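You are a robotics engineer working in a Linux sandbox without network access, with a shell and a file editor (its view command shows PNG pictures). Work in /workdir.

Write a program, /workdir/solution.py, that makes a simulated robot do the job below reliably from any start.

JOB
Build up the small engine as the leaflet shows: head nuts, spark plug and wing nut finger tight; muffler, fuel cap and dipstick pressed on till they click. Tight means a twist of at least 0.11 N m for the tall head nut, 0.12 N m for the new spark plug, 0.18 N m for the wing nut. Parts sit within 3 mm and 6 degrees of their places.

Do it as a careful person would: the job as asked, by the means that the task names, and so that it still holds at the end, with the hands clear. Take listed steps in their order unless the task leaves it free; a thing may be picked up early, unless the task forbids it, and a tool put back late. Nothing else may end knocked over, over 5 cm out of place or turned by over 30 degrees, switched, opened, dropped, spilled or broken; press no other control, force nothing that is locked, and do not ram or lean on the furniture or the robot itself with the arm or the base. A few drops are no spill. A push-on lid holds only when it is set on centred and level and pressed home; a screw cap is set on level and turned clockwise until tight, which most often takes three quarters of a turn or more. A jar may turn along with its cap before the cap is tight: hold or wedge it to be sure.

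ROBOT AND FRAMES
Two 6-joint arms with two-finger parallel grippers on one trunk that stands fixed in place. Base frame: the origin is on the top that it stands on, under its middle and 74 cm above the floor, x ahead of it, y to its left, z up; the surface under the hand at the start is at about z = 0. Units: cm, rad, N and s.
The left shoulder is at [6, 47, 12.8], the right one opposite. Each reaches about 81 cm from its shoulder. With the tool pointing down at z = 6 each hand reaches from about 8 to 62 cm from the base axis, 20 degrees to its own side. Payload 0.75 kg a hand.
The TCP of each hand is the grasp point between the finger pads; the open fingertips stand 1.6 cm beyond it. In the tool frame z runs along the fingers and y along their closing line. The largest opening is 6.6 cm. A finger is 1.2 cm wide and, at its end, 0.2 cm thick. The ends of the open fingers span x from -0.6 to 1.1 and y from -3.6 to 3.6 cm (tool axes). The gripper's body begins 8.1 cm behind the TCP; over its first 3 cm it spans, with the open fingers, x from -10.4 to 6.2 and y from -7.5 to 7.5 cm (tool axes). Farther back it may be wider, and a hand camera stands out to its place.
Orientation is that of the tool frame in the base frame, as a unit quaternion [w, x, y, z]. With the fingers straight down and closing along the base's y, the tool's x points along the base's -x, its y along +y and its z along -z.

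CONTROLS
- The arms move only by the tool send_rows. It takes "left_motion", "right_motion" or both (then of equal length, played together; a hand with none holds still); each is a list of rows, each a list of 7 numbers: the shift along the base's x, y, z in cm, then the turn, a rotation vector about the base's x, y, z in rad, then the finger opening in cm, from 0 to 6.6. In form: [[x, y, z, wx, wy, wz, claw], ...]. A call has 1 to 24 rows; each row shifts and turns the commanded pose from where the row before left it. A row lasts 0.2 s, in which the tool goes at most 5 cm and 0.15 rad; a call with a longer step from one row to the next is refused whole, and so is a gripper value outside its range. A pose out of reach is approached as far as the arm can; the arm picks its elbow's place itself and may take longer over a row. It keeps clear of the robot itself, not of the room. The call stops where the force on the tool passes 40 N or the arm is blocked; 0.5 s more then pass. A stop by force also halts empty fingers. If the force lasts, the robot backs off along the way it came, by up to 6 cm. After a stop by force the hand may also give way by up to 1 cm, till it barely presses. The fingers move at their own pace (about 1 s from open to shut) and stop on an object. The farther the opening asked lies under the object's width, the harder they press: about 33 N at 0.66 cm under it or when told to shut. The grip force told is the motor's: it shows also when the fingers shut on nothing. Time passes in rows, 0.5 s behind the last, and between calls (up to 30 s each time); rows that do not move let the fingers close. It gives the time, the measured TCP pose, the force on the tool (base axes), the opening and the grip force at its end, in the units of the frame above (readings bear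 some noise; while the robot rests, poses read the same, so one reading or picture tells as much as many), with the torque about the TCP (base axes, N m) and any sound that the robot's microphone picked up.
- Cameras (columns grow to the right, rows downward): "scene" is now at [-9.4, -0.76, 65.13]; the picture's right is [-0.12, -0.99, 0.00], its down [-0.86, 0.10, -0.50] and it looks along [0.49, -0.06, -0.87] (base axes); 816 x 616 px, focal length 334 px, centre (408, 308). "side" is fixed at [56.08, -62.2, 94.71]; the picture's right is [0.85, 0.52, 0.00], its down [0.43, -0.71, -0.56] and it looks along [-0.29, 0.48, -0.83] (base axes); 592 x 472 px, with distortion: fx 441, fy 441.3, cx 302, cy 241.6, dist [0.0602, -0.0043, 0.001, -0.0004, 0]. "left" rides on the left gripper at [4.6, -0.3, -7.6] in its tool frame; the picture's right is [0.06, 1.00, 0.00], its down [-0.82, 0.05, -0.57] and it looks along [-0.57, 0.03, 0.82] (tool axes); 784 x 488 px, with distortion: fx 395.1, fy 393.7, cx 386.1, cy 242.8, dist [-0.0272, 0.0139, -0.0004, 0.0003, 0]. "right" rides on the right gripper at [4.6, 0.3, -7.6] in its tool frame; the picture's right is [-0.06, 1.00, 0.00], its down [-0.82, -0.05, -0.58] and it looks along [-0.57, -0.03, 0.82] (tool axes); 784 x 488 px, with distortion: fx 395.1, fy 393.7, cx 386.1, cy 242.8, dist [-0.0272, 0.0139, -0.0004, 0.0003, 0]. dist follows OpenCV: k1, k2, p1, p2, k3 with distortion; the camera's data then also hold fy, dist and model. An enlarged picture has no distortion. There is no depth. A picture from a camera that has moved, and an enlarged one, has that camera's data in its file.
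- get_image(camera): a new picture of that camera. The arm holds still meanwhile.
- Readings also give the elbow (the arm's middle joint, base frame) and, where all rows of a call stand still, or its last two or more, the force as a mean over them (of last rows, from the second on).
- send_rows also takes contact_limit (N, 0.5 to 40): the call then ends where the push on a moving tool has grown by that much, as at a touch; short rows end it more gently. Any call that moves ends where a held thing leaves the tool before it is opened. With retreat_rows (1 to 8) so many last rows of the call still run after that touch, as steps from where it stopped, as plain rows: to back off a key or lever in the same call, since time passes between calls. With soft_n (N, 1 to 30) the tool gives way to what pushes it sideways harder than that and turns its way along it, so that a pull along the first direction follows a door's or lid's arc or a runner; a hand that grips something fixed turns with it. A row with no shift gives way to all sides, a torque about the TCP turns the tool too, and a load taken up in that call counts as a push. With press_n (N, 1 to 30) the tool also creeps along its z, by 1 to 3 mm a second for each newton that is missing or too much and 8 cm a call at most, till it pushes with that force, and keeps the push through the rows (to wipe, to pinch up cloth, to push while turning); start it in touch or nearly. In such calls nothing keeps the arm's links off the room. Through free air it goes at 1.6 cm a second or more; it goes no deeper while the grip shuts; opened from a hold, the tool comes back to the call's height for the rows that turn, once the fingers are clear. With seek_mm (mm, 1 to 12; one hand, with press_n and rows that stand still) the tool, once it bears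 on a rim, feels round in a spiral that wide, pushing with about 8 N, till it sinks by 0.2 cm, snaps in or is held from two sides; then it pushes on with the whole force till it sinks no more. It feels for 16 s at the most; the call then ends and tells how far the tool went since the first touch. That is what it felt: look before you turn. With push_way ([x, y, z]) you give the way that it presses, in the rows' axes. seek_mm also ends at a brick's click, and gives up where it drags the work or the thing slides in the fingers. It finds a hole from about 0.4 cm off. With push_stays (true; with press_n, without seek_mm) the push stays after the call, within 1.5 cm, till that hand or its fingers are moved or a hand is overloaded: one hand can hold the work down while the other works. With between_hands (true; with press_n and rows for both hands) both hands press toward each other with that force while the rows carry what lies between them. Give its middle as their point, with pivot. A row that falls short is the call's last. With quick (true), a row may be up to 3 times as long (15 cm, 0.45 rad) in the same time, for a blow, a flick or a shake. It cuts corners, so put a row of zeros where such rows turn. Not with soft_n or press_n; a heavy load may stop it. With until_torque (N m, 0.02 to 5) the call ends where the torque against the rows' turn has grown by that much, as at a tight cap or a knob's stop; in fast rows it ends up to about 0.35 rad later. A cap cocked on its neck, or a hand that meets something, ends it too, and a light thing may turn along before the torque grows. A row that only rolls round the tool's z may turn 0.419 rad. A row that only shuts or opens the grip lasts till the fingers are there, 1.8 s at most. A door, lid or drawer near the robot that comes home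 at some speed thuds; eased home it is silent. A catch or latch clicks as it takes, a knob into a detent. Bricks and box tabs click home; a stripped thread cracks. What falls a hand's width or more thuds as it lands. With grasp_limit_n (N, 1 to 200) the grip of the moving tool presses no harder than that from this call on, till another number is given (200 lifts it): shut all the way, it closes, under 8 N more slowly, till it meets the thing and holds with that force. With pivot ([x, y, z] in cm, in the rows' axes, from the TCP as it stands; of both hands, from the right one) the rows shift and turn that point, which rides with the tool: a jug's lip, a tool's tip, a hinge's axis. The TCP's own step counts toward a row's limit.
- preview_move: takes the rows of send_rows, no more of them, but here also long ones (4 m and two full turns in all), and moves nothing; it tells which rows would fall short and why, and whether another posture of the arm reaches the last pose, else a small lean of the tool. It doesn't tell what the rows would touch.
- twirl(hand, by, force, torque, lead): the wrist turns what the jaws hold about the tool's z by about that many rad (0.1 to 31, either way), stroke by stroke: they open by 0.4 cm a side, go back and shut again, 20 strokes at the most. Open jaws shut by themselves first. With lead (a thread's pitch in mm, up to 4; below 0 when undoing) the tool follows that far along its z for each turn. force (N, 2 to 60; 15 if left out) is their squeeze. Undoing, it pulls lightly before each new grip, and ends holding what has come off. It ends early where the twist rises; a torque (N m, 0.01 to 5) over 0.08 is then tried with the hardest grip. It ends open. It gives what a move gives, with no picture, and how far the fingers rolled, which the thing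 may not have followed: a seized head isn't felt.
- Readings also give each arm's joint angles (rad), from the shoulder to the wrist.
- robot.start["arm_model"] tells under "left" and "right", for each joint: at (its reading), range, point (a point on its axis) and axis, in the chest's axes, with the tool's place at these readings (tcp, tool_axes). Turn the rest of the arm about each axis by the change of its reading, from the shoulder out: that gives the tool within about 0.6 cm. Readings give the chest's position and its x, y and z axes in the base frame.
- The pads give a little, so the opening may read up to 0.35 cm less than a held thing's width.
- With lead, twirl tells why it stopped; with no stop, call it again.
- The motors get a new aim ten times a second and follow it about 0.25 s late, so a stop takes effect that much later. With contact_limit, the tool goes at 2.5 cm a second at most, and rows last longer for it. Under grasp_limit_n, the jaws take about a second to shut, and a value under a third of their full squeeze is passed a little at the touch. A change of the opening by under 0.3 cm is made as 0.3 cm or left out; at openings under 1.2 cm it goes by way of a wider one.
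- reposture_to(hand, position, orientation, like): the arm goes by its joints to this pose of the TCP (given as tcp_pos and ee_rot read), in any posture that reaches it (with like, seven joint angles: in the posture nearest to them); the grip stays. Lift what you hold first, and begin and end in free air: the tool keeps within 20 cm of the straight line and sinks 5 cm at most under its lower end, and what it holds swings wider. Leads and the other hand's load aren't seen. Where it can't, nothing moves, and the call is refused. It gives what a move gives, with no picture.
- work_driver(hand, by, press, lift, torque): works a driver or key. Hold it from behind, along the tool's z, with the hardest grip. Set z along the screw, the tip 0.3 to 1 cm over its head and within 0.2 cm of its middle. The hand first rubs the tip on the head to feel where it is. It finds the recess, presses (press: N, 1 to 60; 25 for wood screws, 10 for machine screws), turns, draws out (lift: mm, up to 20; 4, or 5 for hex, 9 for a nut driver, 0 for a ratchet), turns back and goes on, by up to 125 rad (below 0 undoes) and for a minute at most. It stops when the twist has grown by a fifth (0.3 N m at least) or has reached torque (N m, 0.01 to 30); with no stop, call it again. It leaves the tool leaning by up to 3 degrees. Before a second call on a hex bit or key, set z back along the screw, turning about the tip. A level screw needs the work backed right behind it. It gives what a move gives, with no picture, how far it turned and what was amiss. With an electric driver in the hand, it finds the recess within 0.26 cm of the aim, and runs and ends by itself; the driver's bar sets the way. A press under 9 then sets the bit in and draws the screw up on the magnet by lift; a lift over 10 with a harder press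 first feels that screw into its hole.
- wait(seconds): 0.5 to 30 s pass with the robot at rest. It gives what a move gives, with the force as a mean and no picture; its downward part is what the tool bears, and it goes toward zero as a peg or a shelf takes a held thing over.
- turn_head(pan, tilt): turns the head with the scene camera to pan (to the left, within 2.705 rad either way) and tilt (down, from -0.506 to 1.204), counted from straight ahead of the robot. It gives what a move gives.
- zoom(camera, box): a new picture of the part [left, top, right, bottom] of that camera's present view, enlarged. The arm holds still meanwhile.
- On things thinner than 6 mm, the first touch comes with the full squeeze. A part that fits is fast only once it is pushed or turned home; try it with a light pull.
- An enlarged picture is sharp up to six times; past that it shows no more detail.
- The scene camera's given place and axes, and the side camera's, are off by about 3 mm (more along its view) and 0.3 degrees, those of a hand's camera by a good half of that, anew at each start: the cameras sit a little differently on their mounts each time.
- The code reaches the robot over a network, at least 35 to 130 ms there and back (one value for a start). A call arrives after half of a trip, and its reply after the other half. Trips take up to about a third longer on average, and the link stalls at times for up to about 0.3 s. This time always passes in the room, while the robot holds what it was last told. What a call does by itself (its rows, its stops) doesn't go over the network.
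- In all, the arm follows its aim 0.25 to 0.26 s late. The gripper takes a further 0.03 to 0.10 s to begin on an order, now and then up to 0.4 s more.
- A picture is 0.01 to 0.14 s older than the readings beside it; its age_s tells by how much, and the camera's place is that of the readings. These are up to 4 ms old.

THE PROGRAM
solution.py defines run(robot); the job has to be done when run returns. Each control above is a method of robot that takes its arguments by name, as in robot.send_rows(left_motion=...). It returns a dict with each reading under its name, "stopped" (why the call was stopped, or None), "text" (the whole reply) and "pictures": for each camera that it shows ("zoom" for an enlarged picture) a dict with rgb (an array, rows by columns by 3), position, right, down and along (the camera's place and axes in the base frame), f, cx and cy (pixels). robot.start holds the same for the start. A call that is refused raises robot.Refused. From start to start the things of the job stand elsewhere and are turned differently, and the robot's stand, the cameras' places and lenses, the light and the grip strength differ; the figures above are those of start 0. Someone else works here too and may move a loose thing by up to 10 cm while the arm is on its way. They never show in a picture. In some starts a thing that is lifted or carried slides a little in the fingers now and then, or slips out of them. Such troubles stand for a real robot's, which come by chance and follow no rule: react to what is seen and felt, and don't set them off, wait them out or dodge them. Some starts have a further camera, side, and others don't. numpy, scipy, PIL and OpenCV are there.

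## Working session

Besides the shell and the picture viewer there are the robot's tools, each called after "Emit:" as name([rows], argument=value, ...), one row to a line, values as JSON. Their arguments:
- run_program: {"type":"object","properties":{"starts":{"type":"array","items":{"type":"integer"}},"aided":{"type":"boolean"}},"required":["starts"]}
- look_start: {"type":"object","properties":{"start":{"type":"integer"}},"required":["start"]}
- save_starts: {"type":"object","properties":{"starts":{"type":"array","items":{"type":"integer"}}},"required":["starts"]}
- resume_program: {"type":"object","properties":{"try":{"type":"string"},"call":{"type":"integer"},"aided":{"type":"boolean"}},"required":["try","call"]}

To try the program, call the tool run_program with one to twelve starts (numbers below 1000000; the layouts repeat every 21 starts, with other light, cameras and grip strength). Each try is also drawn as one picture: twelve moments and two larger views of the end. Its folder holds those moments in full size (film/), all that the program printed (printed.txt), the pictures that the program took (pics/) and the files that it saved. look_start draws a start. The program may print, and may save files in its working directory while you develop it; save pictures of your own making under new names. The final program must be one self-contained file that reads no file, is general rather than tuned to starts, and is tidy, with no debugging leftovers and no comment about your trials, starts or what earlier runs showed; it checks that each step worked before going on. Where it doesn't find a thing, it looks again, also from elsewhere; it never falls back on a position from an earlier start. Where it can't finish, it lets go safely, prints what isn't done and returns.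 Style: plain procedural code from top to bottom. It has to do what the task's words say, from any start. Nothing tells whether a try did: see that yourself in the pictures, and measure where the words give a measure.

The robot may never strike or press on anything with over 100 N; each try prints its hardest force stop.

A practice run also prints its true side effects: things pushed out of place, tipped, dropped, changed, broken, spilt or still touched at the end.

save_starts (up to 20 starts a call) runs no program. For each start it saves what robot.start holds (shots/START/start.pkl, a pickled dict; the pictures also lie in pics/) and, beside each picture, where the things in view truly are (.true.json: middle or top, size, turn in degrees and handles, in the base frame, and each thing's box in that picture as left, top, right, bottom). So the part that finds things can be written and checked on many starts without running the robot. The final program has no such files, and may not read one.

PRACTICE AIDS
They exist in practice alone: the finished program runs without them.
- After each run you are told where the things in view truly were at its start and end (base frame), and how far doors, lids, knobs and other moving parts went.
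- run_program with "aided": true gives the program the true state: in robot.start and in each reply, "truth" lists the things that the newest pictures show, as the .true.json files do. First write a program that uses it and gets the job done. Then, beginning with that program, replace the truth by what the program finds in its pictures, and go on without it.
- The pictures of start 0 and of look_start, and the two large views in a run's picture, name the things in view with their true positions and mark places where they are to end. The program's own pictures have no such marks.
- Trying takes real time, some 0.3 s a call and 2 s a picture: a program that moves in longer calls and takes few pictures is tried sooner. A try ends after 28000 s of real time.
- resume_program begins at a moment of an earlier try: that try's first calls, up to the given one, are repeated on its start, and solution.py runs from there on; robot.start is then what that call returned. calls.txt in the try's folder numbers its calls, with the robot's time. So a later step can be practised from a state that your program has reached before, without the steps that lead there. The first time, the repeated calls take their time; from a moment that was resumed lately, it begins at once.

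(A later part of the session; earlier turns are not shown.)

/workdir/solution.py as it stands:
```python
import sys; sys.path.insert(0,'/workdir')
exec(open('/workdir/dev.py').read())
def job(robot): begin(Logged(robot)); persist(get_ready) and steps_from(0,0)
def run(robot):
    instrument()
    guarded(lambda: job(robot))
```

```bash
cd /workdir && ls && wc -l src/* && cat mk.sh
```

```text
__pycache__
an1.py
an2.py
an3.py
an4.py
arm1.py
arm2.py
cam.py
dev.py
devtruth.py
drift.py
ed.py
eng.pkl
eng.py
eng2.py
exy.json
exy.py
harness.py
lg
lib.py
ls1.py
m1.py
m_head.py
m_leaf.py
m_plug.py
m_three.py
mk.sh
montage.py
offline.py
parts1.py
parts2.py
parts3.py
pfit.py
pics
plan_lib.py
rawlog.py
runs
selfB.pkl
sheet.py
shots
solution.py
src
src_025
start0
t_blob.py
t_blob2.py
t_blob3.py
t_cal.py
t_cal2.py
t_d.py
t_edge.py
t_eng.py
t_eng2.py
t_hard.py
t_leaf.py
t_look.py
t_nut.py
t_plan.py
t_prev.py
t_prev2.py
t_prof.py
t_push.py
t_self.py
t_survey.py
t_tr.py
t_v.py
t_why.py
t_wing.py
v
  102 src/a_base.py
   61 src/b_arm.py
  150 src/c_solids.py
   59 src/d_robot_shape.py
  241 src/e_vision.py
  185 src/f_things.py
  145 src/g_world.py
  253 src/h_motion.py
  162 src/i_grasps.py
   53 src/j_start.py
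  314 src/k_handling.py
  183 src/l_survey.py
  115 src/m_job.py
 2023 total
#!/bin/bash
# mk.sh [until] | mk.sh RUN CALL from [until]
if [ $# -le 1 ]; then body="begin(Logged(robot)); persist(get_ready) and steps_from(0,${1:-19})"; else body="restore(robot,'/workdir/runs/$1/ck_$2.pkl'); steps_from($3,${4:-19})"; fi
cat > /workdir/solution.py <<F
import sys; sys.path.insert(0,'/workdir')
exec(open('/workdir/dev.py').read())
def job(robot): $body
def run(robot):
    instrument()
    guarded(lambda: job(robot))
F
```

```bash
cd /workdir && cat src/a_base.py src/b_arm.py src/c_solids.py src/d_robot_shape.py
```

```text
"""Builds up the small engine as its leaflet shows.

Every thing is described by a few simple solids. Their edges are fitted to the pictures, which tells
where the engine and the parts are, where the hands truly stand and how a part sits in the fingers.
The same solids serve to choose grasps and paths that touch nothing else. Units: cm, rad, N.
"""
from contextlib import suppress
from functools import lru_cache
from itertools import product
from types import SimpleNamespace

import cv2
import numpy as np
from scipy.ndimage import map_coordinates
from scipy.sparse.csgraph import dijkstra
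from scipy.spatial import ConvexHull
from scipy.spatial.transform import Rotation

DEG = np.pi / 180
UP = np.array([0.0, 0.0, 1.0])
norm = np.linalg.norm


# ---------------------------------------------------------------- poses

def turn(vector):
    return cv2.Rodrigues(np.asarray(vector, float))[0]


def turn_vector(rotation):
    return Rotation.from_matrix(rotation).as_rotvec()


def about_x(angle):
    return turn([angle, 0, 0])


def about_y(angle):
    return turn([0, angle, 0])


def about_z(angle):
    return turn([0, 0, angle])


def pose(place=(0, 0, 0), rotation=np.eye(3)):
    result = np.zeros(np.broadcast_shapes(np.shape(place)[:-1], np.shape(rotation)[:-2]) + (4, 4))
    result[..., :3, :3], result[..., :3, 3], result[..., 3, 3] = rotation, place, 1
    return result


def inverse(frame):
    back = frame[..., :3, :3].swapaxes(-1, -2)
    return pose(-(back @ frame[..., :3, 3:])[..., 0], back)


def place(frame, points):
    """Points given in a frame (or in each of many frames), in the frame's own surroundings."""
    turned_points = np.asarray(points, float) @ frame[..., :3, :3].swapaxes(-1, -2)
    return turned_points + (frame[..., None, :3, 3] if frame.ndim > 2 and np.ndim(points) > 1 else frame[..., :3, 3])


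def shifted(frame, shift):
    return pose(frame[..., :3, 3] + shift, frame[..., :3, :3])


def backed(tool, distance):
    return tool @ pose(-UP * distance)


def turned(frame, vector, pivot):
    rotation = turn(vector)
    return pose(pivot + rotation @ (frame[:3, 3] - pivot), rotation @ frame[:3, :3])


def difference(start, end):
    """The shift and the turn that lead from one pose to another."""
    return np.r_[end[:3, 3] - start[:3, 3], turn_vector(end[:3, :3] @ start[:3, :3].T)]


def unit(vectors):
    return vectors / np.maximum(norm(vectors, axis=-1, keepdims=True), 1e-9)


def wrapped(angle, period=2 * np.pi):
    return (angle + period / 2) % period - period / 2


def heading(vector):
    return np.arctan2(vector[1], vector[0])


def tilt(frame):
    return np.arccos(np.clip(frame[2, 2], -1, 1))


def along(direction, origin=(0, 0, 0)):
    """A frame whose z points along the direction."""
    direction = unit(np.asarray(direction, float))
    return pose(origin, about_z(heading(direction)) @ about_y(np.arccos(direction[2])))




# ---------------------------------------------------------------- the arms' geometry

HANDS = ('left', 'right')
SHOULDER = {'left': np.array([6.0, 47.0, 12.8]), 'right': np.array([6.0, -47.0, 12.8])}
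UPPER_ARM, ELBOW_BEND, FOREARM, HAND = np.hypot(30, 5.955), np.arctan2(5.955, 30), 30.0, 19.97

world = SimpleNamespace()  # all that is known of the robot and the room
FIRST_ERROR = {'scene': 4, 'left': 10, 'right': 25}  # where each one's errors begin in world.errors
ERROR_SPREADS = np.r_[1e3, 1e3, 0.1, 1.0,  # the engine's place and turn
                      0.3, 0.3, 0.5, [0.3 * DEG] * 3,  # the scene camera
                      ([0.02, 0.01, 0.012, 0.06, 0.04, 0.05] + [0.7, 0.7, 0.15] + [0.15] * 3 + [0.2 * DEG] * 3) * 2]  # each arm's joints, stand and camera


def joint_errors(hand):
    return world.errors[FIRST_ERROR[hand]:][:6]


def stand_error(hand):
    return world.errors[FIRST_ERROR[hand]:][6:9]


def other(hand):
    return HANDS[hand == 'left']


def spins(axis, angles):
    """Rotations about the y (1) or z (2) axis for an array of angles."""
    a, b = (axis + 1) % 3, (axis + 2) % 3
    result = np.zeros(np.shape(angles) + (3, 3))
    result[..., axis, axis] = 1
    result[..., a, a] = result[..., b, b] = np.cos(angles)
    result[..., b, a], result[..., a, b] = np.sin(angles), -np.sin(angles)
    return result


def arm_links(hand, joints):
    """The elbow, the wrist and the tool's pose for one or many sets of joint angles."""
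    q = np.moveaxis(np.asarray(joints, float), -1, 0)
    waist = spins(2, q[0])
    elbow = SHOULDER[hand] + stand_error(hand) + (waist @ spins(1, q[1] + ELBOW_BEND))[..., 2] * UPPER_ARM
    forearm = waist @ spins(1, q[1] + q[2])
    wrist = elbow + forearm[..., 2] * FOREARM
    rotation = forearm @ spins(2, q[3]) @ spins(1, q[4]) @ spins(2, q[5])
    return elbow, wrist, pose(wrist + rotation[..., 2] * HAND, rotation)


def forward(hand, joints):
    return arm_links(hand, joints)[2]


def backward(hand, tool):
    """The joint angles for one or many poses of the tool; a pose too far off gives a straight elbow."""
    x, y, z = np.moveaxis(tool[..., :3, 3] - tool[..., :3, 2] * HAND - SHOULDER[hand] - stand_error(hand), -1, 0)
    bend = np.arccos(np.clip((x * x + y * y + z * z - UPPER_ARM ** 2 - FOREARM ** 2) / (2 * UPPER_ARM * FOREARM), -1, 1))
    waist = np.arctan2(y, x)
    lift = np.arctan2(np.hypot(x, y), z) - np.arctan2(FOREARM * np.sin(bend), UPPER_ARM + FOREARM * np.cos(bend))
    rest = (spins(2, waist) @ spins(1, lift + bend)).swapaxes(-1, -2) @ tool[..., :3, :3]
    return np.stack([waist, lift - ELBOW_BEND, bend + ELBOW_BEND, np.arctan2(rest[..., 1, 2], rest[..., 0, 2]),
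                     np.arccos(rest[..., 2, 2].clip(-1, 1)), np.arctan2(rest[..., 2, 1], -rest[..., 2, 0])], -1)
# ---------------------------------------------------------------- solids

def lathe(outline, at=(0, 0), axis=UP, hollow=False, edges=True):
    """A turned solid; its outline of (radius, height) runs from the foot outward, up and back."""
    return SimpleNamespace(outline=np.array(outline, float), span=None, frame=along(axis, (*at, 0)[:3]),
                           hollow=hollow, edges=edges)


def rod(radius, low, high, at=(0, 0), **more):
    return lathe([(0, low), (radius, low), (radius, high), (0, high)], at, **more)


def pipe(radius, start, end, **more):
    way = np.subtract(end, start)
    return rod(radius, 0, norm(way), start, axis=way, **more)


def ring(radius, height, at=(0, 0)):
    """No more than a circular edge."""
    return lathe([(radius, height), (radius + 1e-3, height)], at)


def prism(outline, low, high, frame=np.eye(4), hollow=False, edges=True):
    return SimpleNamespace(outline=np.array(outline, float), span=(low, high), frame=frame,
                           hollow=hollow, edges=edges)


def polygon(radius, corners, centre=(0, 0), phase=0.0):
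    angles = phase + np.arange(corners) * 2 * np.pi / corners
    return np.c_[np.cos(angles), np.sin(angles)] * radius + centre


def oblong(x0, x1, y0, y1, radius=0.0):
    corners = [(x1 - radius, y1 - radius), (x0 + radius, y1 - radius),
               (x0 + radius, y0 + radius), (x1 - radius, y0 + radius)]
    arc = np.linspace(0, np.pi / 2, 6 if radius else 1)
    return np.array([(x + radius * np.cos(k * np.pi / 2 + a), y + radius * np.sin(k * np.pi / 2 + a))
                     for k, (x, y) in enumerate(corners) for a in arc])


def outline_distance(outline, u, v, skip_axis):
    """Signed distance of plane points from a closed outline."""
    nearest, inside = np.full(u.shape, 1e6, np.float32), np.zeros(u.shape, bool)
    for (u0, v0), (u1, v1) in zip(outline.tolist(), np.roll(outline, -1, 0).tolist()):
        du, dv = u1 - u0, v1 - v0
        if dv:
            inside ^= ((v0 > v) != (v1 > v)) & (u < u0 + (v - v0) * du / dv)
        if not (skip_axis and u0 == u1 == 0):
            share = np.clip(((u - u0) * du + (v - v0) * dv) / (du * du + dv * dv + 1e-12), 0, 1)
            nearest = np.minimum(nearest, (u - u0 - share * du) ** 2 + (v - v0 - share * dv) ** 2)
    return np.where(inside, -1, 1) * np.sqrt(nearest)


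def solid_distance(solid, points):
    x, y, z = np.moveaxis(place(inverse(solid.frame), points).astype(np.float32), -1, 0)
    if solid.span is None:
        return outline_distance(solid.outline, np.hypot(x, y), z, True)
    side = outline_distance(solid.outline, x, y, False)
    end = np.maximum(solid.span[0] - z, z - solid.span[1])
    return np.minimum(np.maximum(side, end), 0) + np.hypot(np.maximum(side, 0), np.maximum(end, 0))


def solid_box(solid):
    low, high = solid.outline.min(0), solid.outline.max(0)
    spans = [(-high[0], high[0])] * 2 + [(low[1], high[1])] if solid.span is None else \
        [*zip(low, high), solid.span]
    corners = place(solid.frame, list(product(*spans)))
    return corners.min(0), corners.max(0)


def spread(length, pitch, least=1, most=40):
    count = int(np.clip(round(length / pitch), least, most))
    return (np.arange(count) + 0.5) / count


def solid_edges(solid, pitch):
    """Samples of a solid's creases (point, tangent) and of the lines that may become its contour."""
    creases, flanks = [np.zeros((0, 6))], [np.zeros((0, 16))]
    frame, outline = solid.frame, solid.outline
    ways = np.roll(outline, -1, 0) - outline
    for corner, way, before in zip(outline[len(outline) < 3:], ways, np.roll(ways, 1, 0)):
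        sharp = unit(way) @ unit(before) < np.cos(25 * DEG)
        lines = []
        if solid.span is not None:
            lines = [(np.r_[corner, z], np.r_[way, 0]) for z in solid.span]
            lines += [(np.r_[corner, solid.span[0]], UP * np.ptp(solid.span))] * bool(sharp)
        else:
            if sharp and corner[0] > 0:
                angles = 2 * np.pi * spread(2 * np.pi * corner[0], pitch, 12, 48)
                ring = np.c_[np.cos(angles), np.sin(angles), 0 * angles]
                creases.append(np.c_[place(frame, ring * corner[0] + UP * corner[1]),
                                     np.cross(UP, ring) @ frame[:3, :3].T])
            if abs(way[1]) > 0.05 and corner[0] + way[0] / 2 > 0:
                flanks += [np.r_[frame[:3, 3], frame[:3, :3].T.ravel(), corner + share * way,
                                 way[0] / way[1], side][None]
                           for share in spread(norm(way), pitch) for side in (-1, 1)]
        for start, line in lines:
            points = start + spread(norm(line), pitch)[:, None] * line
            creases.append(np.c_[place(frame, points), np.tile(frame[:3, :3] @ unit(line), (len(points), 1))])
    return np.vstack(creases), np.vstack(flanks)


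def contour(flanks, eye):
    """Where the turned flanks are grazed by the view from the eye."""
    origin, axes = flanks[:, :3], flanks[:, 3:12].reshape(-1, 3, 3)
    radius, height, slope, side = flanks[:, 12:].T
    x, y, z = np.einsum('nij,nj->in', axes, eye - origin)
    cosine = (radius + slope * (z - height)) / np.maximum(np.hypot(x, y), 1e-6)
    angle = np.arctan2(y, x) + side * np.arccos(np.clip(cosine, -1, 1))
    outward = axes[:, 0] * np.cos(angle)[:, None] + axes[:, 1] * np.sin(angle)[:, None]
    points = origin + outward * radius[:, None] + axes[:, 2] * height[:, None]
    return np.c_[points, unit(outward * slope[:, None] + axes[:, 2])], np.abs(cosine) < 0.98


def build(solids, pitch, step, margin):
    """A shape: a grid of signed distances from the solids, and the samples of their edges."""
    boxes = [solid_box(solid) for solid in solids]
    low = np.min([box[0] for box in boxes], 0) - margin
    high = np.max([box[1] for box in boxes], 0) + margin
    grid = np.full(np.ceil((high - low) / step).astype(int) + 1, margin, np.float32)
    for solid, box in zip(solids, boxes):
        if len(solid.outline) < 3:
            continue
        first = np.floor((box[0] - margin - low) / step + 1e-6).astype(int)
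        last = np.minimum(np.ceil((box[1] + margin - low) / step).astype(int) + 1, grid.shape)
        for x in range(first[0], last[0], 16):
            block = np.s_[x:min(x + 16, last[0]), first[1]:last[1], first[2]:last[2]]
            distance = solid_distance(solid, np.moveaxis(np.mgrid[block], 0, -1) * step + low)
            grid[block] = np.maximum(grid[block], -distance) if solid.hollow else \
                np.minimum(grid[block], distance)
    samples = [solid_edges(solid, pitch) for solid in solids if solid.edges] or [(np.zeros((0, 6)), np.zeros((0, 16)))]
    grid = np.round(grid.clip(-margin, margin) * 127 / margin).astype(np.int8)
    return SimpleNamespace(grid=grid, low=low, high=high, step=step, margin=margin, solids=solids,
                           middle=(low + high) / 2, size=norm(high - low - 2 * margin) / 2,
                           creases=np.vstack([s[0] for s in samples]), flanks=np.vstack([s[1] for s in samples]))


def box_corners(shape, frame):
    return place(frame, list(product(*zip(shape.low, shape.high))))


def distance_to(shape, points):
    """Signed distance of points (in the shape's frame) from it, at most the shape's margin."""
    cells = (points.reshape(-1, 3) - shape.low) / shape.step
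    result = np.full(len(cells), shape.margin, np.float32)
    near = ((cells >= 0) & (cells <= np.array(shape.grid.shape) - 1)).all(1)
    result[near] = map_coordinates(shape.grid, cells[near].T, np.float32, order=1) * shape.margin / 127
    return result.reshape(points.shape[:-1])


# ---------------------------------------------------------------- the hand's shape (tool frame)

TIP = 1.6
FINGER_SECTIONS = [  # z, x from, x to, inner y, outer y, when shut
    (1.65, -0.55, 0.55, 0.0, 0.2), (-0.2, -1.0, 1.0, 0.05, 0.95), (-3.7, -2.0, 1.95, 0.4, 2.35),
    (-4.6, -2.3, 2.75, 0.45, 2.5), (-5.8, -2.6, 2.75, 0.45, 2.55), (-8.2, -2.0, 2.0, 0.45, 2.55)]
HAND_BLOCKS = [  # rail, motor, camera, bracket
    list(product((-2.0, 2.0), (-7.5, 7.5), (-8.0, -11.2))),
    list(product((-3.6, 2.9), (-2.4, 2.4), (-9.2, -21.0))),
    [(x, y, z) for x, z in ((5.0, -7.2), (6.2, -8.7), (4.8, -9.7), (2.0, -9.3), (2.0, -8.4)) for y in (-1.3, 1.3)],
    [(x, y, z) for x, z in ((-9.6, -9.9), (-10.6, -12.6), (-6.6, -14.2), (-3.4, -13.4), (-3.4, -11.4))
     for y in (-2.8, 2.8)]]


def hand_pieces(opening):
    """The corners of the convex pieces that the hand is made of."""
    rings = [[(x, y + opening / 2, z) for x in (x0, x1) for y in (y0, y1)] for z, x0, x1, y0, y1 in FINGER_SECTIONS]
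    finger = [np.vstack(rings[:2]), np.vstack(rings[1:3]), np.vstack(rings[2:])]
    return [piece * [1, side, 1] for piece in finger for side in (-1, 1)] + [np.array(b) for b in HAND_BLOCKS]


def hull_planes(corners, margin):
    return np.unique(ConvexHull(corners).equations.round(6), axis=0) - [0, 0, 0, margin]




def skin(corners, pitch):
    """Points all over a convex piece."""
    points = [corners]
    for triangle in corners[ConvexHull(corners).simplices]:
        count = int(np.ceil(norm(triangle - np.roll(triangle, 1, 0), axis=1).max() / pitch))
        points.append([(i, j, count - i - j) for i in range(count + 1) for j in range(count + 1 - i)] @ triangle / count)
    points = np.vstack(points)
    return np.vstack([corners, points[np.unique(np.round(points / pitch), axis=0, return_index=True)[1]]])


@lru_cache(None)
def shut_hand():
    """Balls (x, y, z, radius) that cover the shut hand, and the side to which each moves as it opens."""
    pieces = zip(hand_pieces(0), np.repeat([0.35, 0.6, 1.2, 2.2, 2.2], 2), np.repeat([0, 0, 0.3, 1, 1], 2),
                 [-1, 1] * 3 + [0] * 4)
    return np.vstack([np.c_[points, np.tile([radius, side], (len(points), 1))]
                      for piece, pitch, radius, side in pieces for points in [skin(piece, pitch)]])


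def hand_balls(opening):
    balls = shut_hand()
    return balls[:, :4] + np.outer(balls[:, 4], [0, opening / 2, 0, 0])


def link_corners(start, end, half):
    """A box round one of the arm's links."""
    return place(along(end - start, start), list(product((-half, half), (-half, half), (-half, norm(end - start) + half))))


POSTS = [((0, 0), 2.6, 70), ((0, 0), 5.5, 5)] + \
    [(SHOULDER[hand][:2], radius, top) for hand in HANDS for radius, top in ((10.2, 2.2), (7.0, 17))]
POST_CORNERS = [np.array([(*corner, z) for corner in polygon(radius + 0.3, 12, at) for z in (0, top)]) for at, radius, top in POSTS]
```

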